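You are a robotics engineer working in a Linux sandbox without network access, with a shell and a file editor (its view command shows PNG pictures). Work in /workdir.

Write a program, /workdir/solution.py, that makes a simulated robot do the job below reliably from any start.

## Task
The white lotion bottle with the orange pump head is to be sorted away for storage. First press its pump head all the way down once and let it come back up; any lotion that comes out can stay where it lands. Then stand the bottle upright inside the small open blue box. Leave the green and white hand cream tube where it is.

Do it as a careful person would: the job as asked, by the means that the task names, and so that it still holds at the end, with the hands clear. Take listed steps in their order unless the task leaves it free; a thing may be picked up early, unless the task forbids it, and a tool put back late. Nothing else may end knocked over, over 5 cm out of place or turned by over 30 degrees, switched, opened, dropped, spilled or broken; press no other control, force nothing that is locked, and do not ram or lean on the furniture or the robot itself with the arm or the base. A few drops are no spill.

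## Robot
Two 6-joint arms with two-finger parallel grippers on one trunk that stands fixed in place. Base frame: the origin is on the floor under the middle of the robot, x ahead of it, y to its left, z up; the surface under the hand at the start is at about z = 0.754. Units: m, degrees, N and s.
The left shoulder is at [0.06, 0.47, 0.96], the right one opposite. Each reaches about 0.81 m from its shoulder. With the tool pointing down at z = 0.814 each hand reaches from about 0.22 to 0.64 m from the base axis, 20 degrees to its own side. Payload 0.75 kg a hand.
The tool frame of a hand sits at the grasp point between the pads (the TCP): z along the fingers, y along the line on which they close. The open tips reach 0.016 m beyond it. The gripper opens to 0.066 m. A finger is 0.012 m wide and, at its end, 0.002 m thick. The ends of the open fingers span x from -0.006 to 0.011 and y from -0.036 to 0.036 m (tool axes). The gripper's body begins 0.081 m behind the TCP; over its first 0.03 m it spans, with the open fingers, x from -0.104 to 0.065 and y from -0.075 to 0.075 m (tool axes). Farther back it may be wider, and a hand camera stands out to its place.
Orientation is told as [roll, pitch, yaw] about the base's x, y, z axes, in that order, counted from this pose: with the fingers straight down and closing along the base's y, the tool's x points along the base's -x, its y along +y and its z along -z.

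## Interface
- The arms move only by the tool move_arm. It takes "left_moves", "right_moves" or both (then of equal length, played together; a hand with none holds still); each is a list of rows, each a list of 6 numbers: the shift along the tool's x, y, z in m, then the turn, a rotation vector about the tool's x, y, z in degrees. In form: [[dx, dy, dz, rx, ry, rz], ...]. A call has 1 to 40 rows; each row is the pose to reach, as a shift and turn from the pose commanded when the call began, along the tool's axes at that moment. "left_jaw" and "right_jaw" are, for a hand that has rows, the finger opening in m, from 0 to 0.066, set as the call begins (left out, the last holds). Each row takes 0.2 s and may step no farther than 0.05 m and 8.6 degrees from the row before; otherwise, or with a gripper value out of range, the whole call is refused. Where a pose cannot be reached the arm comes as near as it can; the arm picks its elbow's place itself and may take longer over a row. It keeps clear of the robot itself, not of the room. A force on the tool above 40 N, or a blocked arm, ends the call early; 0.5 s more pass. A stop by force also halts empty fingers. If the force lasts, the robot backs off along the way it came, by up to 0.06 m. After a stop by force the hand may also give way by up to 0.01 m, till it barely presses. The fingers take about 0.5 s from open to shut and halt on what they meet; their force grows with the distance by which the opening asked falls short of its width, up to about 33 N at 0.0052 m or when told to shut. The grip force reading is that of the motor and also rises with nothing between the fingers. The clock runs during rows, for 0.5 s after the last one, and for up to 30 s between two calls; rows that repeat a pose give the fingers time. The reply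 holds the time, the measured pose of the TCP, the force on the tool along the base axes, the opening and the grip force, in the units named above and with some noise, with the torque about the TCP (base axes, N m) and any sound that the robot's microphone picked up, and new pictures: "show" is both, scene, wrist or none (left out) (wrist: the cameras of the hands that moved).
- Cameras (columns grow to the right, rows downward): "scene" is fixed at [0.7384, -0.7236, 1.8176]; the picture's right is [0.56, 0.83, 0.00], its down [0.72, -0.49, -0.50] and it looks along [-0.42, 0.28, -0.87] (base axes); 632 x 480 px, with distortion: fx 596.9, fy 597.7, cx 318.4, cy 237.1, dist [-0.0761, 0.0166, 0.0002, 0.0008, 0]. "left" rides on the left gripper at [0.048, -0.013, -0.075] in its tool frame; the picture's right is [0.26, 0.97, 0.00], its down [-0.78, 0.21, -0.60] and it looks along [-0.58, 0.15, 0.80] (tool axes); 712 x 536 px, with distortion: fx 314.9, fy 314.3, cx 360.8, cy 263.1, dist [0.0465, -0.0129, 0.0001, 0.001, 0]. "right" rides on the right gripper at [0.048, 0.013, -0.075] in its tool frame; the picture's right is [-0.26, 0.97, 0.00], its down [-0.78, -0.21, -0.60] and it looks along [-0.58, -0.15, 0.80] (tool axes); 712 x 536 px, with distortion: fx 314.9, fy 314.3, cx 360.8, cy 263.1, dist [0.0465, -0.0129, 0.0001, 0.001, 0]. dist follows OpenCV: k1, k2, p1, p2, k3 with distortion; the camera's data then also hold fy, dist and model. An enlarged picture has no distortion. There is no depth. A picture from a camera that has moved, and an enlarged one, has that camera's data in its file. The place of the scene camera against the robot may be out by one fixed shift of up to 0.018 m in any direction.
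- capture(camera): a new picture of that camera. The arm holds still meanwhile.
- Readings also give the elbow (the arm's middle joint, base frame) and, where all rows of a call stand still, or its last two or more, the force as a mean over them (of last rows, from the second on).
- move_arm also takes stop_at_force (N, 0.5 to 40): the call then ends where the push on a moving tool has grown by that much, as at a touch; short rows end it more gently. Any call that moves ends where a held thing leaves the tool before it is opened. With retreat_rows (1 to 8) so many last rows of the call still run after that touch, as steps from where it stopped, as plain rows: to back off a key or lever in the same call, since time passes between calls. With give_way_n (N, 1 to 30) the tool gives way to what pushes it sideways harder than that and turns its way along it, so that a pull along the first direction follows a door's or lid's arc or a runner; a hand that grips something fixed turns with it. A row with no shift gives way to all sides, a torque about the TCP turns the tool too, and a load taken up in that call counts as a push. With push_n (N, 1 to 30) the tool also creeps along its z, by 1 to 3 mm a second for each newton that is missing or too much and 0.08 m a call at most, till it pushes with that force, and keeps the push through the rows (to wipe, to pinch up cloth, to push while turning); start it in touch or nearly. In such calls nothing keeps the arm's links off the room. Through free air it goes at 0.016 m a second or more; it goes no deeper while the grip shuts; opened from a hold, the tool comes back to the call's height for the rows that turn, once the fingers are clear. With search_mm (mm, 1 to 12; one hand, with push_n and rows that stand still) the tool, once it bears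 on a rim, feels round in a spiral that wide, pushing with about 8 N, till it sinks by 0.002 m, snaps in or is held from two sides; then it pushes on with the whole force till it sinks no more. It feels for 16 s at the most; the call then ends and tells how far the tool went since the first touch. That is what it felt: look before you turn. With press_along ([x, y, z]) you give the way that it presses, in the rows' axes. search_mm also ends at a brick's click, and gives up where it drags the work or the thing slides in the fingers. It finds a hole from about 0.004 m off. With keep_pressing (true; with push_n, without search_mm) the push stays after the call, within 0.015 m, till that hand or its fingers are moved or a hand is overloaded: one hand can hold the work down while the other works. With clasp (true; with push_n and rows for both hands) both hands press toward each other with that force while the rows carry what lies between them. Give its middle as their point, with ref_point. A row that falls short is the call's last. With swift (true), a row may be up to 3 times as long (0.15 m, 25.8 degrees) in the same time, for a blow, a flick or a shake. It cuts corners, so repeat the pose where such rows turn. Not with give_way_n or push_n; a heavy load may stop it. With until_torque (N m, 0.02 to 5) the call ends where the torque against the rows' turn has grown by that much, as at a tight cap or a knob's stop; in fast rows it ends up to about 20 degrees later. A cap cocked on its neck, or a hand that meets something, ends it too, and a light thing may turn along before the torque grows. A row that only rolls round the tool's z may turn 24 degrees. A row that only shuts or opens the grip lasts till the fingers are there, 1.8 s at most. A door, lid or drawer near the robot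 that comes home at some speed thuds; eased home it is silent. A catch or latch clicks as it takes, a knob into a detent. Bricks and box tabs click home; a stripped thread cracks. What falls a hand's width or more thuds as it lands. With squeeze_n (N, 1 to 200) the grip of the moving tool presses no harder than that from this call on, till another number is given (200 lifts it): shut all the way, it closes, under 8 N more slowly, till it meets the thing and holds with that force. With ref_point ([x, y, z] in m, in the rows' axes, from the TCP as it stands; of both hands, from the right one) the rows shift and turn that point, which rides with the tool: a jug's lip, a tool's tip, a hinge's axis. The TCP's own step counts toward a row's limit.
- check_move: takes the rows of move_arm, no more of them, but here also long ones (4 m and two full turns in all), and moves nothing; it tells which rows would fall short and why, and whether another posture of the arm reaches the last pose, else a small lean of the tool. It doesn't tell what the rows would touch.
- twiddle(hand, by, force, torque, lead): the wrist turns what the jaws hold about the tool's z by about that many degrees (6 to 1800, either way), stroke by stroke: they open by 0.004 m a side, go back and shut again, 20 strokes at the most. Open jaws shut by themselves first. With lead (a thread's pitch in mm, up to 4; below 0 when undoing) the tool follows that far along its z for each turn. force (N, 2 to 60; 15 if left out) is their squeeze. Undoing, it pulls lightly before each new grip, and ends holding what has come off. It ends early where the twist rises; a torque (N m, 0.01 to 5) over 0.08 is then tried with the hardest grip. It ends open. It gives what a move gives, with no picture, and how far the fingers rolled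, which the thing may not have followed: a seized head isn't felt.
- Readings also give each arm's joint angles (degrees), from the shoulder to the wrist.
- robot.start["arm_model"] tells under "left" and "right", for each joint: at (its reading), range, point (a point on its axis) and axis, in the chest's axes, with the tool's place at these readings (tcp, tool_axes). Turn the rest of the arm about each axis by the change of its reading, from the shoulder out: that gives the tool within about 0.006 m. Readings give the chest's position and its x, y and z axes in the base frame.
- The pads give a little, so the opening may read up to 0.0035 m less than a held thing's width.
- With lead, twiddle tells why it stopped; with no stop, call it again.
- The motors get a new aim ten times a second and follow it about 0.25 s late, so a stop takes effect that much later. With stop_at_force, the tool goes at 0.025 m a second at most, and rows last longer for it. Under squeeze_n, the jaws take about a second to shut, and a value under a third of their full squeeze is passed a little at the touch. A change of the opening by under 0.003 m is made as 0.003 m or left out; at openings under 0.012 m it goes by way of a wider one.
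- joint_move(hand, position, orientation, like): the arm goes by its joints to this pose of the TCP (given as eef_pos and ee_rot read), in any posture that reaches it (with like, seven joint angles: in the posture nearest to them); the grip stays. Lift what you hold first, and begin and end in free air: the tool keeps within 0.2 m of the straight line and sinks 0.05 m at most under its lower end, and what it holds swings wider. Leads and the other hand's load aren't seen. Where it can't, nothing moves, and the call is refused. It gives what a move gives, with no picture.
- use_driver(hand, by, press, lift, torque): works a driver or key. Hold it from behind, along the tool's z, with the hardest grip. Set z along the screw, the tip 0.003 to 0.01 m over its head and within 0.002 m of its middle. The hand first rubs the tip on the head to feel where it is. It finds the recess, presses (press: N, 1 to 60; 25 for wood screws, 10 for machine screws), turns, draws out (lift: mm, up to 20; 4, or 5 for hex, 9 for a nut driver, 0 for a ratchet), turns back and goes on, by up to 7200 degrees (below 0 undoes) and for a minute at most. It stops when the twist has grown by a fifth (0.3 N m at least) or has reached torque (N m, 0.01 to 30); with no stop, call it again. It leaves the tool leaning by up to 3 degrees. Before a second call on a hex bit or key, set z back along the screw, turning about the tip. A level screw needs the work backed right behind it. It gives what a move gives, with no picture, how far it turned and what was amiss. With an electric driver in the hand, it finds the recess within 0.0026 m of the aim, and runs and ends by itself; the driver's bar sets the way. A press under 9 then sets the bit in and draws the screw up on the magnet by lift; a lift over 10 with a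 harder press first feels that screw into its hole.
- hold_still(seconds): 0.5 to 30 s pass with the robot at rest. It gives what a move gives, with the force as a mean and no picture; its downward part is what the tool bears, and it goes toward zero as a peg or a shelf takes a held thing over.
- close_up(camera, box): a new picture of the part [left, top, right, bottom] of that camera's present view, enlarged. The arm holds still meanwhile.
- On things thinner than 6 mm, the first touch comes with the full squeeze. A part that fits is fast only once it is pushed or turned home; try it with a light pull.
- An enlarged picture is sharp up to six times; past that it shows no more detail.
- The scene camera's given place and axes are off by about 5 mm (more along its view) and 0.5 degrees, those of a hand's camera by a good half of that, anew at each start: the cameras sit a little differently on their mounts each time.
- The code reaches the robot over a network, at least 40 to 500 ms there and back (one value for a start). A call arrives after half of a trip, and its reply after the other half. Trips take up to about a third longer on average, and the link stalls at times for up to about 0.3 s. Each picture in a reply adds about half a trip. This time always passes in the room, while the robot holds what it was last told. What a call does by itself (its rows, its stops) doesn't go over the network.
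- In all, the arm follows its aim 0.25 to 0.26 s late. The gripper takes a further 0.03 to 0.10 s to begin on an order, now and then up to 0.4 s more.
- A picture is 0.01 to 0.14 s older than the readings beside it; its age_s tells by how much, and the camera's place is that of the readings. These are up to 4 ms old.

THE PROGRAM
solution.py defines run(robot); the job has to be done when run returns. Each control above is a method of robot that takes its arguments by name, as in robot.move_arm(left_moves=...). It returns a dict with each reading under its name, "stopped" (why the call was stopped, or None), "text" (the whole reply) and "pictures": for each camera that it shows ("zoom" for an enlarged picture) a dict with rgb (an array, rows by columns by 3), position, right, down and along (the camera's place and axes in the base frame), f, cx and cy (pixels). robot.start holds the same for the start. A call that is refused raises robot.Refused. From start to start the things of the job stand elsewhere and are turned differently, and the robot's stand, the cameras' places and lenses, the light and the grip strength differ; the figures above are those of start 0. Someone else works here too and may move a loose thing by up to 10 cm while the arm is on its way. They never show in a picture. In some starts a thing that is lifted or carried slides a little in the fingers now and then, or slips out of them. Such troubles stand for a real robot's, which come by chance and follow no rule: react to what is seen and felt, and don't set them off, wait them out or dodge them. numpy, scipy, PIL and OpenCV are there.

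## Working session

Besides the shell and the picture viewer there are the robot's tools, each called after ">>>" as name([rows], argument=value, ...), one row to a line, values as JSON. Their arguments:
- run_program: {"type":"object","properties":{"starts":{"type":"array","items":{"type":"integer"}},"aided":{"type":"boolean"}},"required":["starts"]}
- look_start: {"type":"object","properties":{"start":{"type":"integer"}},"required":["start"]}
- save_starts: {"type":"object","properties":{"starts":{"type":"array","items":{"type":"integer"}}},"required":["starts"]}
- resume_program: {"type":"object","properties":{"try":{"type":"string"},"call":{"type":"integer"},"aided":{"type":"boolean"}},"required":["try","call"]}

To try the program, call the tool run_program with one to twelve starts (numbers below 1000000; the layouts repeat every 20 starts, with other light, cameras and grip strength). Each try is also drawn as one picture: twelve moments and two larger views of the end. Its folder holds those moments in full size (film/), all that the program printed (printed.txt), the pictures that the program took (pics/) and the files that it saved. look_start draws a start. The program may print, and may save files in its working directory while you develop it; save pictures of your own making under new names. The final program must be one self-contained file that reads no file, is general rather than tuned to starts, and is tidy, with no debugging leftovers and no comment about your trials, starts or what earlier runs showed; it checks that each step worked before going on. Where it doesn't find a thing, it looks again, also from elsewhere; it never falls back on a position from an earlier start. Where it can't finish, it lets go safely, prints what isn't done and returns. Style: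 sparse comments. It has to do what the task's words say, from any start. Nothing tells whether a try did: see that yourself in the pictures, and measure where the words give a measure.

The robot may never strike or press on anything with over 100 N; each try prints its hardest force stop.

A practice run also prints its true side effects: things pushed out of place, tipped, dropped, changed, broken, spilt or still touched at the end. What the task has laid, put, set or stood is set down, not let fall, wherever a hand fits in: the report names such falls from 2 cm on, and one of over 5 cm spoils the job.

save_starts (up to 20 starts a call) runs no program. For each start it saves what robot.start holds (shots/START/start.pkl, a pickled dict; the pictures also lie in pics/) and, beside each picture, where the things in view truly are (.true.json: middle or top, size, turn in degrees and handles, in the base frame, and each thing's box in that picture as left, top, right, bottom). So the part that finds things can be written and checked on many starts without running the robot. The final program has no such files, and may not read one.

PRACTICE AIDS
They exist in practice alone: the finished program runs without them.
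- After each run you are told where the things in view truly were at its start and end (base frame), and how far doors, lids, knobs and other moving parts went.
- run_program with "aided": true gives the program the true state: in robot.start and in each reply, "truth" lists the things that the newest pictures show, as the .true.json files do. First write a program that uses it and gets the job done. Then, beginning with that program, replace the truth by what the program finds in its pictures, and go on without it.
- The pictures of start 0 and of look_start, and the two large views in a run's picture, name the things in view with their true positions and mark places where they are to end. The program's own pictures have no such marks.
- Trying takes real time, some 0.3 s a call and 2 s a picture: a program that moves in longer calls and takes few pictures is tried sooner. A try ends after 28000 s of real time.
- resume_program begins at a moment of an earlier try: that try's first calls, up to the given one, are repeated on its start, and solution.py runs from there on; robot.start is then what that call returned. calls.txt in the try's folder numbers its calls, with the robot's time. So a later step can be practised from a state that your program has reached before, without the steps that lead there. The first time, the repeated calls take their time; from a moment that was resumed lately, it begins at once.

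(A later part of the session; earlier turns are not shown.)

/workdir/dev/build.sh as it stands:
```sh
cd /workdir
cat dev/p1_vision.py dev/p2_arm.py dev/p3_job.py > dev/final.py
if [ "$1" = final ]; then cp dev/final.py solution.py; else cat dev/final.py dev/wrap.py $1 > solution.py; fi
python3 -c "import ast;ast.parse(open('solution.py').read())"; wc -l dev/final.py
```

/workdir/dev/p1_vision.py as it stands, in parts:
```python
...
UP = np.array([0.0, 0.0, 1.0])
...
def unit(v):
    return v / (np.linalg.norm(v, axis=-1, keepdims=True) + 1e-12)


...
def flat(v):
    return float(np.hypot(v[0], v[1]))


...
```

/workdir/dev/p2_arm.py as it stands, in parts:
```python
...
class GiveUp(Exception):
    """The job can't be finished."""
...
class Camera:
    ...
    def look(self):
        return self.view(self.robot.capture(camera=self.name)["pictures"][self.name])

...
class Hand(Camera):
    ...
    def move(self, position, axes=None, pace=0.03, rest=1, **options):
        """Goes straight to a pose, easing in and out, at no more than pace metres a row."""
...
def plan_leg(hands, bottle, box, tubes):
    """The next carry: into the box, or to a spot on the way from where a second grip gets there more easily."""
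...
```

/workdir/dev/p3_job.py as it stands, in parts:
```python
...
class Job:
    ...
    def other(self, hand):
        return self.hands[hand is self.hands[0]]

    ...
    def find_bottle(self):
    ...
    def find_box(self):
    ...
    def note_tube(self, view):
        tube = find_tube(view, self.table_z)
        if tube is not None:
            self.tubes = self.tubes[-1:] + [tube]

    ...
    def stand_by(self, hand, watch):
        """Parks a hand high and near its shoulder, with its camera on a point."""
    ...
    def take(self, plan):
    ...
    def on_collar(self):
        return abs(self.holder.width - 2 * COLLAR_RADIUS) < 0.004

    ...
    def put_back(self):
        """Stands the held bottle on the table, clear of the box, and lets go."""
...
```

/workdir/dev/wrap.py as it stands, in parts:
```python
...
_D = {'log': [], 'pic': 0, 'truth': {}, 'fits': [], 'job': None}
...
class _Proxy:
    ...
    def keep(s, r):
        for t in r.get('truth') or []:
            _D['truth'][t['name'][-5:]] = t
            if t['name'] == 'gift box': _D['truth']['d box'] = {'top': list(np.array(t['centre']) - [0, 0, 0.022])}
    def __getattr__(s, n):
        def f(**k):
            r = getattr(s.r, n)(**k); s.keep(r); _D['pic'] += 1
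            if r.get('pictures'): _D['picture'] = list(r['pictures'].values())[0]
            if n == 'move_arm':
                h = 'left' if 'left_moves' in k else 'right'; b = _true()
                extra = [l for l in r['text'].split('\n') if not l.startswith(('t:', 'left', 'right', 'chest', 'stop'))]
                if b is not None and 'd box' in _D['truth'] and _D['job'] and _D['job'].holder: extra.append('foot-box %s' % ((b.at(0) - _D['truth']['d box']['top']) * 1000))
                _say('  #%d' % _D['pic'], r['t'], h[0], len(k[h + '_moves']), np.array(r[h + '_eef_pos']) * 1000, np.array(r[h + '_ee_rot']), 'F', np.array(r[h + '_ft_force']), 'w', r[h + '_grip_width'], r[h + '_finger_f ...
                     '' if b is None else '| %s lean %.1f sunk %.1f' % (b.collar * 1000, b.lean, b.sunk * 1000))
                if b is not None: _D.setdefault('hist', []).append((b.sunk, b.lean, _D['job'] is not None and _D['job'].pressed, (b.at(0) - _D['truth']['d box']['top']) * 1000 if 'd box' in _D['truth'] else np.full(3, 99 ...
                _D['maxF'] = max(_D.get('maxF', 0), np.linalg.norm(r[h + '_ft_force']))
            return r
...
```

>>> run_program(starts=[11,12,13,14,15,17,18,19], aided=true)

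```text
start 11: the program ran to its end; ended at 180 s after 205 calls; force stops 2, the hardest at 40 N; side effects: none; picture: runs/013_start11/film.png
truly, at the start (base frame, m): body lotion pump bottle pump middle [0.535, 0.089, 0.945], slid to -0.0 (shut 0.0, open 0.013); body lotion pump bottle middle [0.534, 0.079, 0.835], turned -93.0 degrees; card box top [0.587, -0.143, 0.751], turned 22.0 degrees; hand cream tube middle [0.402, 0.128, 0.817], turned -48.0 degrees
truly, at the end (base frame, m): body lotion pump bottle pump middle [0.587, -0.13, 0.949], slid to -0.0 (shut 0.0, open 0.013); body lotion pump bottle middle [0.583, -0.139, 0.839], turned -111.0 degrees; card box top [0.587, -0.143, 0.751], turned 22.0 degrees; hand cream tube middle [0.402, 0.128, 0.817], turned -48.0 degrees
truly, parts that move: body lotion pump bottle pump slides from 0 (shut) to 13 (open) mm: -0 at the start, -0 to 13 on the way, -0 at the end; binder clip jaw turns from 0 (shut) to 40 (open) degrees: -0 at the start, -0 to -0 on the way, -0 at the end
Trying again: the right hand was stopped: stopped in row 4 (right hand): the force on the tool passed its limit at 40 N (the readings are from after the stop); the commanded pose is now the measured one
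Trying again: the right hand was stopped: stopped in row 3 (right hand): the force on the tool passed its limit at 40 N (the readings are from after the stop); the commanded pose is now the measured one
maxF 39 cpu 13 presses 1 presslean 0.8 lean 56.6 later sunk 0.0 rim [-0.1  5.7]

start 12: the program ran to its end; ended at 116 s after 132 calls; force stops 0; side effects: none; picture: runs/013_start12/film.png
truly, at the start (base frame, m): body lotion pump bottle pump middle [0.436, 0.23, 0.939], slid to -0.0 (shut 0.0, open 0.013); body lotion pump bottle middle [0.426, 0.232, 0.829], turned 169.0 degrees; card box top [0.468, -0.115, 0.744], turned -44.0 degrees; gift box middle [0.468, -0.115, 0.766], turned -44.0 degrees; hand cream tube middle [0.283, 0.289, 0.81], turned -50.0 degrees
truly, at the end (base frame, m): body lotion pump bottle pump middle [0.468, -0.123, 0.943], slid to -0.0 (shut 0.0, open 0.013); body lotion pump bottle middle [0.458, -0.125, 0.833], turned -170.0 degrees; card box top [0.468, -0.115, 0.744], turned -44.0 degrees; hand cream tube middle [0.283, 0.289, 0.81], turned -50.0 degrees
truly, parts that move: body lotion pump bottle pump slides from 0 (shut) to 13 (open) mm: -0 at the start, -0 to 13 on the way, -0 at the end
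maxF 35 cpu 9 presses 1 presslean 1.2 lean 4.5 later sunk 0.0 rim [-11.1 -10.4]

start 13: the program ran to its end; ended at 126 s after 115 calls; force stops 0; side effects: none; picture: runs/013_start13/film.png
truly, at the start (base frame, m): body lotion pump bottle pump middle [0.491, 0.103, 0.954], slid to -0.0 (shut 0.0, open 0.013); body lotion pump bottle middle [0.501, 0.101, 0.844], turned -12.0 degrees; card box top [0.483, -0.072, 0.76], turned -64.0 degrees; hand cream tube middle [0.296, 0.156, 0.826], turned -45.0 degrees; gift box middle [0.483, -0.072, 0.782], turned -64.0 degrees
truly, at the end (base frame, m): body lotion pump bottle pump middle [0.481, -0.07, 0.958], slid to -0.0 (shut 0.0, open 0.013); body lotion pump bottle middle [0.487, -0.078, 0.848], turned -53.0 degrees; card box top [0.483, -0.072, 0.76], turned -64.0 degrees; hand cream tube middle [0.296, 0.156, 0.826], turned -45.0 degrees
truly, parts that move: body lotion pump bottle pump slides from 0 (shut) to 13 (open) mm: -0 at the start, -0 to 13 on the way, -0 at the end; binder clip jaw turns from 0 (shut) to 40 (open) degrees: -0 at the start, -0 to -0 on the way, -0 at the end
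maxF 31 cpu 8 presses 1 presslean 0.8 lean 4.2 later sunk 0.0 rim [ 4.4 -5.6]

start 14: the program ran to its end; ended at 831 s after 736 calls; force stops 15, the hardest at 40 N; side effects: none; picture: runs/013_start14/film.png
truly, at the start (base frame, m): body lotion pump bottle pump middle [0.561, 0.22, 0.953], slid to -0.0 (shut 0.0, open 0.013); body lotion pump bottle middle [0.566, 0.211, 0.843], turned -56.0 degrees; card box top [0.591, -0.112, 0.759], turned 101.0 degrees; white plastic pouch middle [0.256, 0.602, 0.761]; clear tape middle [0.299, 0.551, 0.764]
truly, at the end (base frame, m): body lotion pump bottle pump middle [0.535, 0.03, 0.953], slid to -0.0 (shut 0.0, open 0.013); body lotion pump bottle middle [0.541, 0.023, 0.843], turned -47.0 degrees; gift box middle [0.591, -0.112, 0.781], turned 101.0 degrees; binder clip middle [0.829, -0.132, 1.153], turned 31.0 degrees; binder clip jaw middle [0.833, -0.138, 1.161], turned to -0.0 degrees (shut 0.0, open 40.0); hand cream tube middle [0.455, 0.242, 0.825], turned -49.0 degrees; glue stick middle [0.868, -0.208, 1.193], turned -139.0 degrees
truly, parts that move: body lotion pump bottle pump slides from 0 (shut) to 13 (open) mm: -0 at the start, -0 to 13 on the way, -0 at the end; binder clip jaw turns from 0 (shut) to 40 (open) degrees: -0 at the start, -0 to -0 on the way, -0 at the end
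right hand): the force on the tool passed its limit at 40 N (the readings are from after the stop); the commanded pose is now the measured one
Trying again: the right hand was stopped: stopped in row 2 (right hand): the force on the tool passed its limit at 40 N (the readings are from after the stop); the commanded pose is now the measured one
Trying again: the right hand was stopped: stopped in row 3 (right hand): the force on the tool passed its limit at 40 N (the readings are from after the stop); the commanded pose is now the measured one
Trying again: the right hand was stopped: stopped in row 3 (right hand): the force on the tool passed its limit at 40 N (the readings are from after the stop); the commanded pose is now the measured one
Trying again: the right hand was stopped: stopped in row 2 (right hand): the force on the tool passed its limit at 40 N (the readings are from after the stop); the commanded pose is now the measured one
Trying again: the right hand was stopped: stopped in row 3 (right hand): the force on the tool passed its limit at 40 N (the readings are from after the stop); the commanded pose is now the measured one
Trying again: the right hand was stopped: stopped in row 2 (right hand): the force on the tool passed its limit at 40 N (the readings are from after the stop); the commanded pose is now the measured one
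Trying again: the right hand was stopped: stopped in row 2 (right hand): the force on the tool passed its limit at 40 N (the readings are from after the stop); the commanded pose is now the measured one
Trying again: the right hand was stopped: stopped in row 3 (right hand): the force on the tool passed its limit at 40 N (the readings are from after the stop); the commanded pose is now the measured one
Trying again: the right hand was stopped: stopped in row 2 (right hand): the force on the tool passed its limit at 40 N (the readings are from after the stop); the commanded pose is now the measured one
Trying again: the right hand was stopped: stopped in row 3 (right hand): the force on the tool passed its limit at 40 N (the readings are from after the stop); the commanded pose is now the measured one
Trying again: the right hand was stopped: stopped in row 4 (right hand): the force on the tool passed its limit at 40 N (the readings are from after the stop); the commanded pose is now the measured one
Not done: the bottle doesn't stand in the blue box.
maxF 40 cpu 39 presses 1 presslean 1.1 lean 5.4 later sunk 0.0 rim None

start 15: the program ran to its end; ended at 94 s after 113 calls; force stops 0; side effects: none; picture: runs/013_start15/film.png
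truly, at the start (base frame, m): body lotion pump bottle pump middle [0.362, -0.219, 0.956], slid to -0.0 (shut 0.0, open 0.013); body lotion pump bottle middle [0.37, -0.213, 0.846], turned 35.0 degrees; card box top [0.284, -0.492, 0.762], turned 25.0 degrees; gift box middle [0.284, -0.492, 0.784], turned 25.0 degrees; white plastic pouch middle [0.597, 0.273, 0.764]
truly, at the end (base frame, m): body lotion pump bottle pump middle [0.276, -0.491, 0.96], slid to -0.0 (shut 0.0, open 0.013); body lotion pump bottle middle [0.286, -0.491, 0.85], turned 1.0 degrees; gift box middle [0.284, -0.492, 0.784], turned 25.0 degrees
truly, parts that move: body lotion pump bottle pump slides from 0 (shut) to 13 (open) mm: -0 at the start, -0 to 13 on the way, -0 at the end
maxF 32 cpu 9 presses 1 presslean 1.4 lean 2.1 later sunk 0.0 rim [2. 1.]

start 17: the program ran to its end; ended at 97 s after 113 calls; force stops 0; side effects: none; picture: runs/013_start17/film.png
truly, at the start (base frame, m): body lotion pump bottle pump middle [0.426, 0.274, 0.946], slid to -0.0 (shut 0.0, open 0.013); body lotion pump bottle middle [0.416, 0.272, 0.836], turned -170.0 degrees; card box top [0.399, 0.102, 0.752], turned -118.0 degrees; hand cream tube middle [0.232, 0.336, 0.818], turned -44.0 degrees; clear tape middle [0.253, 0.586, 0.757]
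truly, at the end (base frame, m): body lotion pump bottle pump middle [0.409, 0.1, 0.95], slid to -0.0 (shut 0.0, open 0.013); body lotion pump bottle middle [0.399, 0.102, 0.84], turned 171.0 degrees; card box top [0.399, 0.102, 0.752], turned -118.0 degrees; hand cream tube middle [0.232, 0.336, 0.818], turned -44.0 degrees; gift box middle [0.399, 0.102, 0.774], turned -118.0 degrees
truly, parts that move: body lotion pump bottle pump slides from 0 (shut) to 13 (open) mm: -0 at the start, -0 to 13 on the way, -0 at the end
maxF 36 cpu 8 presses 1 presslean 1.3 lean 2.6 later sunk 0.0 rim [-1. -1.]

start 18: the program ran to its end; ended at 535 s after 472 calls; force stops 7, the hardest at 40 N; side effects: none; picture: runs/013_start18/film.png
truly, at the start (base frame, m): body lotion pump bottle pump middle [0.424, 0.174, 0.951], slid to -0.0 (shut 0.0, open 0.013); body lotion pump bottle middle [0.43, 0.181, 0.841], turned 50.0 degrees; card box top [0.609, -0.038, 0.757], turned 139.0 degrees; hand cream tube middle [0.428, 0.312, 0.823], turned -46.0 degrees
truly, at the end (base frame, m): body lotion pump bottle pump middle [0.599, -0.036, 0.955], slid to -0.0 (shut 0.0, open 0.013); body lotion pump bottle middle [0.606, -0.029, 0.845], turned 46.0 degrees; hand cream tube middle [0.428, 0.312, 0.823], turned -46.0 degrees
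truly, parts that move: body lotion pump bottle pump slides from 0 (shut) to 13 (open) mm: -0 at the start, -0 to 13 on the way, -0 at the end; binder clip jaw turns from 0 (shut) to 40 (open) degrees: -0 at the start, -0 to -0 on the way, -0 at the end
Trying again: the right hand was stopped: stopped in row 3 (right hand): the force on the tool passed its limit at 40 N (the readings are from after the stop); the commanded pose is now the measured one
Trying again: the right hand was stopped: stopped in row 3 (right hand): the force on the tool passed its limit at 40 N (the readings are from after the stop); the commanded pose is now the measured one
Trying again: the right hand was stopped: stopped in row 3 (right hand): the force on the tool passed its limit at 40 N (the readings are from after the stop); the commanded pose is now the measured one
Trying again: the right hand was stopped: stopped in row 3 (right hand): the force on the tool passed its limit at 40 N (the readings are from after the stop); the commanded pose is now the measured one
Trying again: the right hand was stopped: stopped in row 2 (right hand): the force on the tool passed its limit at 40 N (the readings are from after the stop); the commanded pose is now the measured one
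Trying again: the right hand was stopped: stopped in row 4 (right hand): the force on the tool passed its limit at 40 N (the readings are from after the stop); the commanded pose is now the measured one
Trying again: the right hand was stopped: stopped in row 3 (right hand): the force on the tool passed its limit at 40 N (the readings are from after the stop); the commanded pose is now the measured one
maxF 39 cpu 26 presses 1 presslean 1.2 lean 61.9 later sunk 0.0 rim [-3.  9.]

start 19: the program ran to its end; ended at 172 s after 150 calls; force stops 0; side effects: none; picture: runs/013_start19/film.png
truly, at the start (base frame, m): body lotion pump bottle pump middle [0.325, 0.266, 0.95], slid to -0.0 (shut 0.0, open 0.013); body lotion pump bottle middle [0.329, 0.275, 0.84], turned 64.0 degrees; card box top [0.603, 0.391, 0.756], turned -169.0 degrees; binder clip middle [0.564, 0.58, 1.15], turned 86.0 degrees; binder clip jaw middle [0.571, 0.58, 1.158], turned to -0.0 degrees (shut 0.0, open 40.0); glue stick middle [0.648, 0.57, 1.19], turned -84.0 degrees; bandage roll middle [0.55, 0.71, 1.165]; hand cream tube middle [0.115, 0.373, 0.829], turned 8.0 degrees; muscle gel tube middle [0.639, 0.649, 1.198], turned -84.0 degrees
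truly, at the end (base frame, m): body lotion pump bottle pump middle [0.623, 0.385, 0.954], slid to -0.0 (shut 0.0, open 0.013); body lotion pump bottle middle [0.617, 0.393, 0.844], turned 128.0 degrees; card box top [0.603, 0.391, 0.756], turned -169.0 degrees; binder clip middle [0.564, 0.58, 1.15], turned 86.0 degrees; binder clip jaw middle [0.571, 0.58, 1.158], turned to -0.0 degrees (shut 0.0, open 40.0); bandage roll middle [0.55, 0.71, 1.165]; glue stick middle [0.648, 0.57, 1.19], turned -84.0 degrees; hand cream tube middle [0.114, 0.368, 0.832], turned 10.0 degrees; muscle gel tube middle [0.639, 0.649, 1.198], turned -84.0 degrees; oil dropper bottle middle [0.631, 0.719, 1.182], turned -76.0 degrees; lid middle [0.631, 0.719, 1.216], turned -76.0 degrees
truly, parts that move: body lotion pump bottle pump slides from 0 (shut) to 13 (open) mm: -0 at the start, -0 to 13 on the way, -0 at the end; binder clip jaw turns from 0 (shut) to 40 (open) degrees: -0 at the start, -0 to -0 on the way, -0 at the end
Trying again: the bottle has slid in the fingers
maxF 36 cpu 11 presses 1 presslean 1.4 lean 2.4 later sunk 0.0 rim [10.   6.7]
```

```bash
cd /workdir; cat > dev/tr.sh <<'E'
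# usage: tr.sh run from to
awk -v a=$2 -v b=$3 '{ if (match($0,/^  #[0-9]+/)) n=substr($0,4,RLENGTH-3)+0; if (n>=a && n<=b) print }' /workdir/runs/$1/trace.txt | grep -v "^check_grip\|^inspect\|  grip \|pump q0.[6-9]\|= inspect\|= check_grip" | sed "s/stopped in row \([0-9]*\) ([a-z]* hand): the/STOP\1/; s/on the tool passed its l[a-z]*//; s/\['foot-box/fb/; s/'\]//; s/ sunk -*0.0$//; s/  */ /g" | cut -c1-170
E
grep -n "^take\|!! store" runs/012_start6/trace.txt | cut -c1-90; for r in 012_start6 013_start11; do n=$(grep -m1 "force on the tool" runs/$r/trace.txt | sed 's/ *#\([0-9]*\).*/\1/'); sh dev/tr.sh $r $((n-9)) $((n+12)); echo; done
```

```text
66:take right tilt 45 heads [40.1 43.4] cost 1.3
118:!! store_bottle Setback('the right hand was stopped: stopped in row 3 (right hand): th
150:take right tilt 45 heads [39.9 43.3] cost 0.9
196:!! store_bottle Setback('the right hand was stopped: stopped in row 3 (right hand): th
226:take right tilt 45 heads [39.6 43.3] cost 0.6
 #68 77.2 r 2 [383.3 119.3 918.5] [ -1.5 -44.9 41.1] F [ 1.4 0.4 -5.6] w 0.066 0.0 | [395. 115. 916.2] lean 0.0
 #69 pump q0.58 [387. 122.2 919.6] lean 0.3 sunk 0.0 err [-8. 7.2 3.4]
 #69 pump q0.05 [352.7 106.9 907.6] lean 2.7 sunk 0.0 err [-42.3 -8.1 -8.6]
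 #70 79.3 r 2 [382.8 120.5 920.3] [ -1. -45. 40.8] F [ 1.4 5.9 -4.8] w 0.066 0.1 | [395. 115. 916.2] lean 0.0
 #71 80.5 r 2 [384. 120.4 922.5] [ -0.9 -45.3 40.7] F [11.2 28.9 -2. ] w 0.066 0.1 | [395. 115. 916.2] lean 0.0
 #73 82.7 r 4 [385. 120. 922.6] [ -0.5 -45.5 40.4] F [ 6.3 14.3 -0.2] w 0.0324 33.1 fb [-98.9 175.3 -3.2] | [395.4 115.1 916.7] lean 0.4
 #74 pump q0.57 [387.9 122.8 919.6] lean 0.5 sunk -0.0 err [-7.5 7.7 2.9]
carry right tilt 45 heads [40.1 43.4] cost 1.3 
 #75 85.0 r 6 [382.7 116.6 930.7] [ -1.8 -43.4 41.4] F [ 2.6 5.1 -15. ] w 0.0324 32.6 fb [-103.9 167.3 4.3] | [392.7 111.6 924.2] lean 1.9
 #76 pump q0.51 [385.5 119.6 927.4] lean 2.4 sunk -0.0 err [-7.1 8. 3.1]
bring 
 #77 86.9 r 3 [383.7 119. 932.6] [ -1. -44.3 40.8] F [-4.5 -9.8 -2.9] w 0.0324 33.4 STOP3 force fb [-102.1 172.3 6.8] | [393.6 114.3 926.7] lean 1.1
!! bring Setback('the right hand was stopped: STOP3 force at 40 N (the readings are from after the stop); the commanded pose is now the measured one')
!! carry Setback('the right hand was stopped: STOP3 force at 40 N (the readings are from after the stop); the commanded pose is now the measured one')
!! store_bottle Setback('the right hand was stopped: STOP3 force at 40 N (the readings are from after the stop); the commanded pose is now the measured one')
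put_back
 #78 pump q0.54 [386.6 122. 929.4] lean 1.2 sunk -0.0 err [-6.4 7.7 3.1]
lower 
 #79 88.7 r 3 [385.1 117.4 922.5] [ -1.1 -45.4 40.5] F [ 9.9 22.5 4.5] w 0.0324 33.1 fb [-100. 170.3 -3.2] | [395. 112.3 916.7] lean 1.1
 #80 90.0 r 3 [383.9 116.7 922.5] [ -1. -46.1 40.9] F [ 8.6 20.3 6. ] w 0.0324 33.3 fb [-99.9 171.1 -3.2] | [394.4 111.7 916.7] lean 0.6
 #81 91.3 r 3 [384. 115.9 922.2] [ -0.7 -46.2 40.6] F [ 6.4 12.3 3.9] w 0.0324 32.9 fb [-99.9 170.1 -3.7] | [394.4 110.7 916.2] lean 0.6
 #82 92.6 r 3 [383.9 115.5 922.1] [ -0.5 -46. 40.5] F [5.4 7.5 5.5] w 0.0324 33.2 fb [-99.9 170.1 -3.7] | [394.4 110.7 916.2] lean 0.6
 #83 93.9 r 3 [384. 115.5 922.1] [ -0.5 -46. 40.5] F [ 6.4 10. 9.4] w 0.0324 32.8 fb [-99.9 170.1 -3.7] | [394.4 110.7 916.2] lean 0.6
 #84 pump q0.58 [386.8 118.4 919.2] lean 0.4 sunk -0.0 err [-7.6 7.7 3. ]
release
 #85 95.8 r 4 [376.1 116.5 918.2] [ 0.8 -45. 39.4] F [ 0.7 -1.3 2.3] w 0.066 0.0 fb [-100. 171. -3.8] | [395. 110. 916.2] lean 0.0
 #86 97.5 r 5 [373.1 104.7 908.6] [ -1.9 -43.5 41.4] F [ 7. 17.2 -6.1] w 0.066 0.1 | [395. 110. 916.2] lean 0.0
 #87 99.1 r 4 [371.1 105.6 930.6] [ -1.3 -45.5 41.5] F [10. 25.5 -2.7] w 0.066 0.1 | [395. 110. 916.2] lean 0.0
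 #88 102.0 r 11 [322.4 66. 998.3] [ -0.8 -46. 41.1] F [ 8.2 21.4 -1.6] w 0.066 0.1 | [395. 110. 916.2] lean 0.0
 #89 103.3 r 3 [ 321.6 62.3 1002. ] [ -1.4 -45.3 41.5] F [ 0.7 -0.3 -9.4] w 0.066 0.0 | [395. 110. 916.2] lean 0.0

 #83 75.8 r 3 [540.4 29.5 916.9] [ 8.6 -46.1 39.4] F [ 26.2 24.7 -14.9] w 0.0324 32.8 fb [-50.7 182. -3.7] | [539.3 41.2 912.2] lean 1.3
 #85 77.7 r 3 [539.5 27.9 916.9] [ 8.1 -45.3 39.8] F [-1.8 -2.4 -7. ] w 0.0324 32.7 fb [-51. 181.1 -3.7] | [538.2 39.7 912.2] lean 0.9
 #87 79.1 r 3 [540.4 30.6 926.9] [ 8.2 -45.6 40.2] F [ -7.2 -6.5 -12.1] w 0.0324 33.6 fb [-48.9 184.1 6.3] | [539.7 42.7 922.2] lean 0.8
locate_box 
 #90 box q0.40 [ 589.7 -149.8 749. ] from [ 35.2 61. 142.2] err [ 2.7 -6.8] relerr [-2.3 1.4]
 = locate_box collar err [ 4.5 -8.7 2. ] foot err [ 5. -8.2 2. ] FUSED [-2.3 1.4]
bring 
 #91 81.1 r 6 [540.1 18.6 917.5] [ 8.2 -44.3 39.3] F [-20.5 -19.7 -6.1] w 0.0324 33.6 STOP4 force fb [-51.8 170.3 -3.2] | [538.9 30.3 912.7] lean 1.7
!! bring Setback('the right hand was stopped: STOP4 force at 40 N (the readings are from after the stop); the commanded pose is now the measured one')
!! carry Setback('the right hand was stopped: STOP4 force at 40 N (the readings are from after the stop); the commanded pose is now the measured one')
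!! store_bottle Setback('the right hand was stopped: STOP4 force at 40 N (the readings are from after the stop); the commanded pose is now the measured one')
put_back
lower 
 #93 82.5 r 3 [541.1 21.5 916.8] [ 8.4 -46.2 39.4] F [17.4 15.9 5.6] w 0.0324 33.0 fb [-50.7 173.3 -3.7] | [539.3 33.3 912.2] lean 1.5
 #94 83.8 r 3 [538.5 18.8 916.1] [ 8.2 -46.6 39.4] F [16.8 15.7 5.8] w 0.0324 32.9 fb [-51.1 174. -4.2] | [536.6 31. 911.7] lean 0.2
 #95 85.0 r 3 [537.5 18. 916.2] [ 8.1 -46.7 39.5] F [18.3 16.7 8.8] w 0.0324 32.8 fb [-50.9 173. -3.7] | [535.4 30. 912.2] lean 0.2
release
 #97 86.5 r 4 [534.7 16. 911. ] [ 8. -45.5 39.6] F [-0.2 -1.7 -0.2] w 0.066 0.0 fb [-51. 174. -4.3] | [536. 31. 911.7] lean 0.0
 #98 88.1 r 5 [524.9 7.5 906.8] [ 8.2 -44.2 39.7] F [19.4 19.9 -3.3] w 0.066 0.0 | [536. 31. 911.7] lean 0.0
 #99 89.3 r 3 [526.4 7. 925.2] [ 8.2 -46.4 39.3] F [21.2 19.3 -2.3] w 0.066 0.0 | [536. 31. 911.7] lean 0.0
 #100 91.9 r 10 [479.9 -39.9 990.4] [ 8.3 -47.2 39.2] F [13.7 14.5 -2.2] w 0.066 0.1 | [536. 31. 911.7] lean 0.0
 #101 93.1 r 3 [477.4 -42.6 997.3] [ 8.2 -46.4 39.4] F [ 0.6 0.6 -10.1] w 0.066 0.0 | [536. 31. 911.7] lean 0.0
 #102 94.1 r 2 [ 475.2 -44.8 1009.8] [ 8.3 -47.3 39.3] F [15.2 14.4 -2.3] w 0.066 0.0 | [536. 31. 911.7] lean 0.0
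find_bottle
```

```bash
cd /workdir; grep -n "lean [1-9][0-9]\." runs/013_start11/trace.txt runs/013_start18/trace.txt runs/012_start3/trace.txt | cut -c1-220; grep "^take" runs/013_start11/trace.txt runs/013_start14/trace.txt runs/013_start18/trace.txt | cut -c1-120| awk 'NR<8 || NR>19'; python3 - <<'E'
import re,glob,numpy as np
SH={'l':np.array([60,470,960]),'r':np.array([60,-470,960])}
from scipy.spatial.transform import Rotation as R
rows=[]
for f in glob.glob('/workdir/runs/01[023]_*/trace.txt'):
    for l in open(f):
        m=re.match(r'\s+#(\d+) \S+ ([lr]) \d+ \[(.*?)\] \[(.*?)\] F \[(.*?)\] w (\S+)',l)
        if not m: continue
        p,e,F=[np.array(m.group(k).split(),float) for k in (3,4,5)]
        A=R.from_euler('xyz',e,degrees=True).as_matrix()@np.diag([-1,1,-1])
        w=p-200*A[:,2]-SH[m.group(2)]
        rows.append((f.split('/')[3],np.linalg.norm(w),np.linalg.norm(F),'force on the tool' in l,float(m.group(6))))
for lo in range(480,610,10):
    r=[x for x in rows if lo<=x[1]<lo+10 and x[4]>0.01]
    if r: print(lo,len(r),'F90 %.0f max %.0f'%(np.percentile([x[2] for x in r],90),max(x[2] for x in r)),[(x[0][9:],x[4]>0.06) for x in r if x[3]])
E
```

```text
runs/013_start11/trace.txt:329:  #177 154.2 r 7 [ 580.5 -139.2  985.8] [  8.7 -43.4  25.7] F [23.9 13.2 -3.7] w 0.0324 33.2  ['foot-box [315.5  42.5 265.6]'] | [ 767.  -113.4 1109.8] lean 55.6 sunk -0.0
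runs/013_start11/trace.txt:334:  #179 155.5 r 3 [ 586.5 -154.2  985.1] [  9.4 -43.   23.9] F [22.7 13.2 -6. ] w 0.0324 32.7  ['foot-box [317.7  39.9 265.2]'] | [ 770.1 -121.5 1109.9] lean 55.4 sunk -0.0
runs/013_start11/trace.txt:346:  #185 158.1 r 3 [ 583.1 -153.8  975.2] [  9.5 -43.1  23.8] F [19.1  9.8 -3.4] w 0.0324 33.4  ['foot-box [317.   39.9 261.4]'] | [ 768.5 -121.5 1104.7] lean 56.0 sunk -0.0
runs/013_start11/trace.txt:347:  #186 159.3 r 3 [ 584.2 -152.1  974.1] [  9.2 -44.2  23.9] F [9.6 4.6 1.2] w 0.0324 33.3  ['foot-box [317.8  41.1 262.3]'] | [ 768.4 -121.1 1104. ] lean 56.6 sunk -0.0
runs/013_start18/trace.txt:855:  #439 494.5 r 7 [556.2   9.9 991.9] [  1.3 -53.4  54. ] F [25.7 19.6 -4.5] w 0.0322 33.1  ['foot-box [259.6  11.5 267.2]'] | [ 734.1  -10.8 1118.4] lean 55.2 sunk -0.0
runs/013_start18/trace.txt:860:  #441 497.2 r 7 [596.  -31.3 989.5] [  0.9 -53.3  40.9] F [11.8  7.9 -8.6] w 0.0322 32.9  ['foot-box [282.4   3.3 269.8]'] | [ 753.2  -32.8 1117. ] lean 56.9 sunk -0.0
runs/013_start18/trace.txt:865:  #443 499.2 r 3 [602.9 -39.3 991.5] [  0.5 -53.1  38.9] F [ -5.1  -4.  -11.1] w 0.0322 32.7  ['foot-box [286.    2.1 271. ]'] | [ 756.7  -37.1 1118. ] lean 57.0 sunk -0.0
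runs/013_start18/trace.txt:877:  #449 503.5 r 3 [605.7 -41.1 988.7] [  0.6 -54.3  38.6] F [13.  10.7 -1.4] w 0.0322 33.0  ['foot-box [288.1   3.2 271.3]'] | [ 757.6  -38.4 1116.2] lean 57.8 sunk -0.0
runs/013_start18/trace.txt:878:  #450 504.8 r 3 [605.5 -41.4 983.5] [  0.3 -54.5  38.9] F [7.1 6.2 0.5] w 0.0322 32.8  ['foot-box [288.6   3.2 269.6]'] | [ 757.5  -38.4 1113.6] lean 58.2 sunk -0.0
runs/013_start18/trace.txt:879:  #451 506.2 r 3 [604.  -42.2 976.5] [  0.2 -54.2  39.2] F [-2.  -0.3  1. ] w 0.0322 33.3  ['foot-box [288.7   3.1 267.1]'] | [ 756.9  -39.  1110. ] lean 58.6 sunk -0.0
runs/013_start18/trace.txt:880:  #452 507.6 r 3 [604.7 -42.8 959.9] [  0.4 -53.2  38.8] F [0.4 1.8 1.5] w 0.0322 33.6  ['foot-box [290.1   1.9 259.9]'] | [ 757.3  -38.8 1101.3] lean 59.2 sunk -0.0
runs/013_start18/trace.txt:881:  #453 509.0 r 3 [605.  -43.4 943.6] [ -0.4 -52.9  39.6] F [-4.2 -4.5 -0.3] w 0.0322 33.2  ['foot-box [291.8   0.6 254.8]'] | [ 757.1  -38.6 1093. ] lean 60.5 sunk -0.0
runs/013_start18/trace.txt:882:  #454 510.4 r 3 [606.6 -43.2 928.4] [  0.1 -52.9  38.7] F [ 2.5 -0.3  1.2] w 0.0322 33.1  ['foot-box [293.7   0.6 248.9]'] | [ 758.   -38.6 1085.3] lean 61.3 sunk -0.0
runs/013_start18/trace.txt:883:  #455 511.9 r 3 [605.1 -43.8 923.5] [  0.  -53.   38.7] F [3.8 1.4 1.6] w 0.0322 33.2  ['foot-box [292.9   0.7 246.9]'] | [ 757.   -38.6 1082.7] lean 61.5 sunk -0.0
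runs/013_start18/trace.txt:884:  #456 513.2 r 3 [605.1 -41.7 921.2] [ -0.1 -53.2  38.8] F [2.9 0.4 3.1] w 0.0322 32.9  ['foot-box [293.4   2.3 246.9]'] | [ 756.9  -38.3 1081.6] lean 61.9 sunk -0.0
runs/013_start18/trace.txt:885:  #457 514.6 r 3 [605.6 -41.2 921. ] [ -0.1 -53.8  38.8] F [2.8 2.  4.6] w 0.0322 32.6  ['foot-box [293.2   0.9 245.8]'] | [ 756.9  -37.5 1081.2] lean 61.7 sunk -0.0
runs/013_start18/trace.txt:886:  #458 515.9 r 3 [605.1 -40.5 920.5] [ -0.3 -54.   39.7] F [3.6 3.4 5.7] w 0.0322 32.8  ['foot-box [293.2   1.  245.8]'] | [ 756.9  -37.  1081.2] lean 61.7 sunk -0.0
runs/013_start18/trace.txt:887:  #459 517.4 r 3 [605.1 -40.6 920.5] [ -0.2 -54.   39.7] F [4.1 3.7 8.3] w 0.0322 32.9  ['foot-box [293.2   1.  245.8]'] | [ 756.9  -37.  1081.2] lean 61.7 sunk -0.0
runs/013_start18/trace.txt:893:  #461 519.4 r 4 [603.7 -41.3 916. ] [  0.5 -53.2  38.8] F [0.7 0.5 2.2] w 0.066 0.0  ['foot-box [293.6  -1.6 245.9]'] | [ 757.4  -34.4 1081.2] lean 61.7 sunk -0.0
runs/013_start18/trace.txt:894:  #462 521.4 r 5 [590.7 -51.9 904.8] [  0.3 -51.1  39. ] F [20.  14.9 -3.9] w 0.066 0.0   | [ 757.4  -34.4 1081.2] lean 61.7 sunk -0.0
runs/013_start18/trace.txt:895:  #463 523.0 r 4 [591.5 -51.7 926.1] [ -0.2 -53.4  39.5] F [14.5 11.6 -3.9] w 0.066 0.0   | [ 757.4  -34.4 1081.2] lean 61.7 sunk -0.0
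runs/013_start18/trace.txt:896:  #464 524.2 r 2 [590.9 -50.4 929.3] [ -0.4 -53.7  40.2] F [ 8.9  8.6 -6. ] w 0.066 0.1   | [ 757.4  -34.4 1081.2] lean 61.7 sunk -0.0
runs/013_start18/trace.txt:898:  #466 528.4 r 3 [ 532.7  -98.3 1000.8] [ -0.5 -53.8  40.6] F [-1.3  0.1 -8.7] w 0.066 0.0   | [ 757.4  -34.4 1081.2] lean 61.7 sunk -0.0
runs/012_start3/trace.txt:115:  #75 88.6 r 7 [457.1  68.6 951.3] [ -0.2 -54.   75.5] F [-5.3 -5.3 -9.7] w 0.0204 32.8  ['foot-box [-153.5   79.4    2.6]'] | [457.8  83.3 919.8] lean 12.2 sunk -0.0
runs/012_start3/trace.txt:118:  #76 pump q0.87 [452.8  84.5 918.9] lean 11.4 sunk 0.0 err [-5.   1.8 -0.9]
runs/012_start3/trace.txt:119:  #76 pump q0.89 [452.8  84.4 918.9] lean 11.3 sunk 0.0 err [-5.   1.7 -0.9]
runs/012_start3/trace.txt:127:  #77 pump q0.88 [452.9  84.4 919. ] lean 11.6 sunk 0.0 err [-4.9  1.6 -0.9]
runs/012_start3/trace.txt:216:  #117 pump q0.19 [468.7  84.4 961.8] lean 17.6 sunk -0.0 err [-3.2 -8.3 19.5]
runs/013_start11/trace.txt:take right tilt 50 heads [49.3 32.1] cost 5.0
runs/013_start11/trace.txt:take right tilt 45 heads [45.7 31.2] cost 1.0
runs/013_start11/trace.txt:take right tilt 45 heads [42.3 31.1] cost 0.3
runs/013_start14/trace.txt:take left tilt 45 heads [-47.  -39.4] cost 0.8
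runs/013_start14/trace.txt:take right tilt 55 heads [55.3 35.8] cost 8.0
runs/013_start14/trace.txt:take right tilt 55 heads [45.1 33.9] cost 9.2
runs/013_start14/trace.txt:take right tilt 55 heads [54.2 34. ] cost 3.1
runs/013_start18/trace.txt:take left tilt 45 heads [-67.9 -40.9] cost 0.9
runs/013_start18/trace.txt:take right tilt 60 heads [70.3 38.3] cost 3.1
runs/013_start18/trace.txt:take right tilt 60 heads [70.3 37.9] cost 3.3
runs/013_start18/trace.txt:take right tilt 55 heads [70.3 37.8] cost 3.0
runs/013_start18/trace.txt:take right tilt 55 heads [70.3 37.7] cost 3.1
runs/013_start18/trace.txt:take right tilt 55 heads [70.4 37.7] cost 2.4
runs/013_start18/trace.txt:take right tilt 55 heads [70.3 37.7] cost 2.2
runs/013_start18/trace.txt:take right tilt 55 heads [69.1 38. ] cost 1.5
runs/013_start18/trace.txt:take right tilt 55 heads [69.3 38. ] cost 1.4
480 89 F90 21 max 26 []
490 82 F90 22 max 25 []
500 76 F90 22 max 28 []
510 52 F90 25 max 29 []
520 101 F90 26 max 32 []
530 143 F90 26 max 38 [('11', False)]
540 205 F90 26 max 38 [('14', False), ('14', False), ('14', False), ('18', False)]
550 162 F90 28 max 39 [('14', False), ('14', False), ('14', False), ('14', False), ('14', False), ('14', False), ('6', False), ('6', False), ('18', False), ('18', False), ('18', False), ('18', False), ('18', False), ('18', False), ('11', False)]
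560 44 F90 33 max 40 [('14', False), ('14', False), ('14', False), ('14', False)]
570 12 F90 34 max 35 []
580 7 F90 33 max 37 [('14', False), ('14', False)]
590 2 F90 31 max 31 []
```

```bash
cd /workdir; python3 - <<'E'
p='/workdir/dev/wrap.py'; s=open(p).read()
s=s.replace("""        for t in r.get('truth') or []:
""","""        if r.get('truth') is not None: _D['truth'].pop(' pump', 0); _D['truth'].pop('ottle', 0)
        for t in r.get('truth') or []:
            if 'lotion' not in t['name'] and 'box' not in t['name'] and 'cream' not in t['name']: continue
""")
s=s.replace("r = getattr(s.r, n)(**k); s.keep(r); _D['pic'] += 1","r = getattr(s.r, n)(**k); s.keep(r); _D['pic'] += 1; _D['reply'] = r")
open(p,'w').write(s)
E
cat > dev/x1.py <<'E'

def _run(robot):
    job = Job(robot); job.find_bottle(); job.find_box(); job.note_tube(job.scene.look())
    plan, final = plan_leg(job.hands, job.bottle, job.box, job.tubes)
    job.stand_by(job.other(plan.hand), plan.path[-1])
    job.take(plan); h = plan.hand
    def go(tag, d, pace, axes=None):
        st = ''
        try: h.move(h.position + d, axes, pace=pace, rest=0)
        except Setback as s: st = 'STOP'
        print(tag, 'span %.0f r %.0f z %.0f' % (np.linalg.norm(h.position - 0.2 * h.read_axes[:, 2] - h.shoulder) * 1000, flat(h.position - h.shoulder) * 1000, h.position[2] * 1000), 'Fr %.0f' % (h.force @ u), h.force, np.array(_D['reply'][h.name + '_joint angles'])[[1, 3, 4, 5]], h.width, st)
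        if not job.on_collar(): raise GiveUp('slip')
        return st
    u = unit((h.position - h.shoulder) * [1, 1, 0])
    try:
        go('lift', 0.05 * UP, 0.012)
        for pace in (0.002, 0.006, 0.016):
            for sgn in (-1, -1, -1, 1, 1, 1):
                if go('%d %.3f' % (sgn, pace), sgn * 0.022 * u, pace): go('lift', 0.02 * UP, 0.012)
    except GiveUp as e: print(e)
    job.put_back()
E
sh dev/build.sh dev/x1.py
```

```text
1080 dev/final.py
```

>>> run_program(starts=[11,6], aided=true)

```text
start 11: the program ran to its end; ended at 77 s after 48 calls; force stops 0; side effects: none; picture: runs/014_start11/film.png
truly, at the start (base frame, m): body lotion pump bottle pump middle [0.535, 0.089, 0.945], slid to -0.0 (shut 0.0, open 0.013); body lotion pump bottle middle [0.534, 0.079, 0.835], turned -93.0 degrees; card box top [0.587, -0.143, 0.751], turned 22.0 degrees; hand cream tube middle [0.402, 0.128, 0.817], turned -48.0 degrees
truly, at the end (base frame, m): body lotion pump bottle pump middle [0.533, 0.089, 0.945], slid to -0.0 (shut 0.0, open 0.013); body lotion pump bottle middle [0.532, 0.079, 0.835], turned -93.0 degrees; card box top [0.587, -0.143, 0.751], turned 22.0 degrees; hand cream tube middle [0.402, 0.128, 0.817], turned -48.0 degrees; gift box middle [0.587, -0.143, 0.773], turned 22.0 degrees; binder clip middle [0.83, -0.121, 1.145], turned 32.0 degrees
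truly, parts that move: body lotion pump bottle pump slides from 0 (shut) to 13 (open) mm: -0 at the start, -0 to -0 on the way, -0 at the end; binder clip jaw turns from 0 (shut) to 40 (open) degrees: -0 at the start, -0 to -0 on the way, -0 at the end
lift span 545 r 610 z 925 Fr -0 [ -0.2   0.  -13.5] [42.5 63.  49.4 62.2] 0.0324 
-1 0.002 span 526 r 590 z 931 Fr 25 [ 23.5 -10.8  -6.9] [37.5 70.9 50.6 60.2] 0.0324 
-1 0.002 span 504 r 568 z 932 Fr 22 [20.1 -9.9 -7.2] [33.3 78.4 52.3 58.5] 0.0324 
-1 0.002 span 484 r 546 z 934 Fr 21 [18.6 -9.7 -7.4] [29.2 85.2 53.7 57.3] 0.0324 
1 0.002 span 501 r 565 z 952 Fr -19 [-17.7   8.8  -5. ] [30.4 79.8 52.7 58. ] 0.0324 
1 0.002 span 523 r 589 z 953 Fr -21 [-19.5   9.5  -5.1] [34.9 71.8 51.  59.7] 0.0324 
1 0.002 span 544 r 611 z 952 Fr -24 [-22.   10.4  -6. ] [39.6 63.5 49.4 61.6] 0.0324 
-1 0.006 span 525 r 590 z 930 Fr 25 [ 23.3 -11.1  -7.3] [37.7 70.9 50.7 60.1] 0.0324 
-1 0.006 span 504 r 567 z 931 Fr 23 [ 20.9 -11.   -8.3] [33.2 78.7 52.3 58.4] 0.0324 
-1 0.006 span 483 r 545 z 933 Fr 21 [19.  -9.2 -7.5] [29.2 85.4 53.8 57.2] 0.0324 
1 0.006 span 502 r 566 z 952 Fr -19 [-17.6   9.   -4.1] [30.6 79.5 52.7 58. ] 0.0324 
1 0.006 span 522 r 588 z 952 Fr -20 [-18.7   9.2  -5.7] [34.9 72.2 51.2 59.5] 0.0324 
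1 0.006 span 543 r 610 z 952 Fr -23 [-20.8  10.8  -5.3] [39.5 63.8 49.5 61.5] 0.0324 
-1 0.016 span 525 r 590 z 929 Fr 25 [ 22.5 -12.1  -7.4] [37.8 70.8 50.7 60. ] 0.0324 
-1 0.016 span 504 r 568 z 930 Fr 23 [ 20.7 -10.4  -7.5] [33.5 78.5 52.4 58.3] 0.0324 
-1 0.016 span 484 r 547 z 931 Fr 21 [19.2 -9.3 -8. ] [29.5 85.2 53.9 57. ] 0.0324 
1 0.016 span 501 r 566 z 951 Fr -19 [-17.3   8.6  -6.1] [30.6 79.6 52.8 58. ] 0.0324 
1 0.016 span 521 r 587 z 951 Fr -20 [-18.6   8.8  -4.4] [34.7 72.5 51.3 59.3] 0.0324 
1 0.016 span 542 r 610 z 952 Fr -23 [-21.2  11.1  -5.9] [39.4 64.  49.5 61.4] 0.0324 
maxF 27 cpu 3 presses 0 presslean 4.0 lean 4.0 later sunk 0.0 rim None

start 6: the program ran to its end; ended at 85 s after 50 calls; force stops 0; side effects: none; picture: runs/014_start6/film.png
truly, at the start (base frame, m): body lotion pump bottle pump middle [0.387, 0.109, 0.95], slid to -0.0 (shut 0.0, open 0.013); body lotion pump bottle middle [0.395, 0.115, 0.84], turned 40.0 degrees; card box top [0.495, -0.061, 0.755], turned -11.0 degrees; hand cream tube middle [0.27, 0.118, 0.821], turned -45.0 degrees; gift box middle [0.495, -0.061, 0.777], turned -11.0 degrees
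truly, at the end (base frame, m): body lotion pump bottle pump middle [0.39, 0.108, 0.95], slid to -0.0 (shut 0.0, open 0.013); body lotion pump bottle middle [0.398, 0.114, 0.84], turned 40.0 degrees; card box top [0.495, -0.061, 0.755], turned -11.0 degrees; hand cream tube middle [0.27, 0.118, 0.821], turned -45.0 degrees; gift box middle [0.495, -0.061, 0.777], turned -11.0 degrees
truly, parts that move: body lotion pump bottle pump slides from 0 (shut) to 13 (open) mm: -0 at the start, -0 to -0 on the way, -0 at the end
lift span 398 r 479 z 942 Fr -0 [ -0.3  -0.2 -14.1] [ 10.5 109.1  43.9  36.2] 0.0323 
-1 0.002 span 382 r 462 z 948 Fr 18 [ 14.3 -11.2  -5.7] [  7.  113.   45.3  36. ] 0.0323 
-1 0.002 span 362 r 439 z 949 Fr 16 [ 12.8 -10.6  -5.8] [  3.2 117.9  46.9  35.6] 0.0323 
-1 0.002 span 342 r 418 z 950 Fr 17 [ 13.6 -11.   -5.7] [ -0.5 122.4  48.1  35.3] 0.0323 
1 0.002 span 357 r 435 z 959 Fr -15 [-11.9   9.8  -5.7] [  1.  119.   47.   35.4] 0.0323 
1 0.002 span 378 r 457 z 960 Fr -16 [-12.7   9.6  -7.1] [  4.7 114.1  45.5  35.6] 0.0323 
1 0.002 span 398 r 480 z 960 Fr -15 [-11.8  10.   -7.1] [  8.4 109.1  44.   36.1] 0.0323 
-1 0.006 span 382 r 461 z 948 Fr 18 [ 14.6 -11.6  -6.6] [  6.9 113.1  45.4  35.8] 0.0323 
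-1 0.006 span 362 r 440 z 949 Fr 16 [ 13.3 -10.1  -5.3] [  3.3 117.9  47.   35.4] 0.0323 
-1 0.006 span 342 r 418 z 951 Fr 17 [ 13.2 -10.6  -5. ] [ -0.5 122.4  48.1  35.3] 0.0323 
1 0.006 span 357 r 435 z 959 Fr -14 [-11.    9.3  -5.8] [  1.2 118.9  47.1  35.3] 0.0323 
1 0.006 span 377 r 458 z 959 Fr -15 [-12.    8.7  -6.7] [  4.8 114.1  45.7  35.5] 0.0323 
1 0.006 span 397 r 480 z 958 Fr -17 [-12.8  10.7  -5.8] [  8.5 109.2  44.1  35.9] 0.0323 
-1 0.016 span 381 r 462 z 947 Fr 17 [ 14.1 -10.2  -6.3] [  7.1 113.2  45.5  35.7] 0.0323 
-1 0.016 span 362 r 441 z 948 Fr 17 [ 13.  -10.6  -6.1] [  3.4 117.8  47.   35.3] 0.0323 
-1 0.016 span 341 r 417 z 949 Fr 17 [ 13.7 -10.3  -5.1] [ -0.6 122.7  48.4  35.2] 0.0323 
1 0.016 span 356 r 434 z 958 Fr -15 [-11.3   9.5  -6.2] [  1.2 119.2  47.4  35.2] 0.0323 
1 0.016 span 376 r 457 z 958 Fr -15 [-12.5   9.3  -6.5] [  4.8 114.5  46.   35.3] 0.0323 
1 0.016 span 397 r 480 z 958 Fr -16 [-12.9   9.9  -6.6] [  8.6 109.3  44.3  36. ] 0.0323 
maxF 20 cpu 3 presses 0 presslean 1.3 lean 1.3 later sunk 0.0 rim None
```

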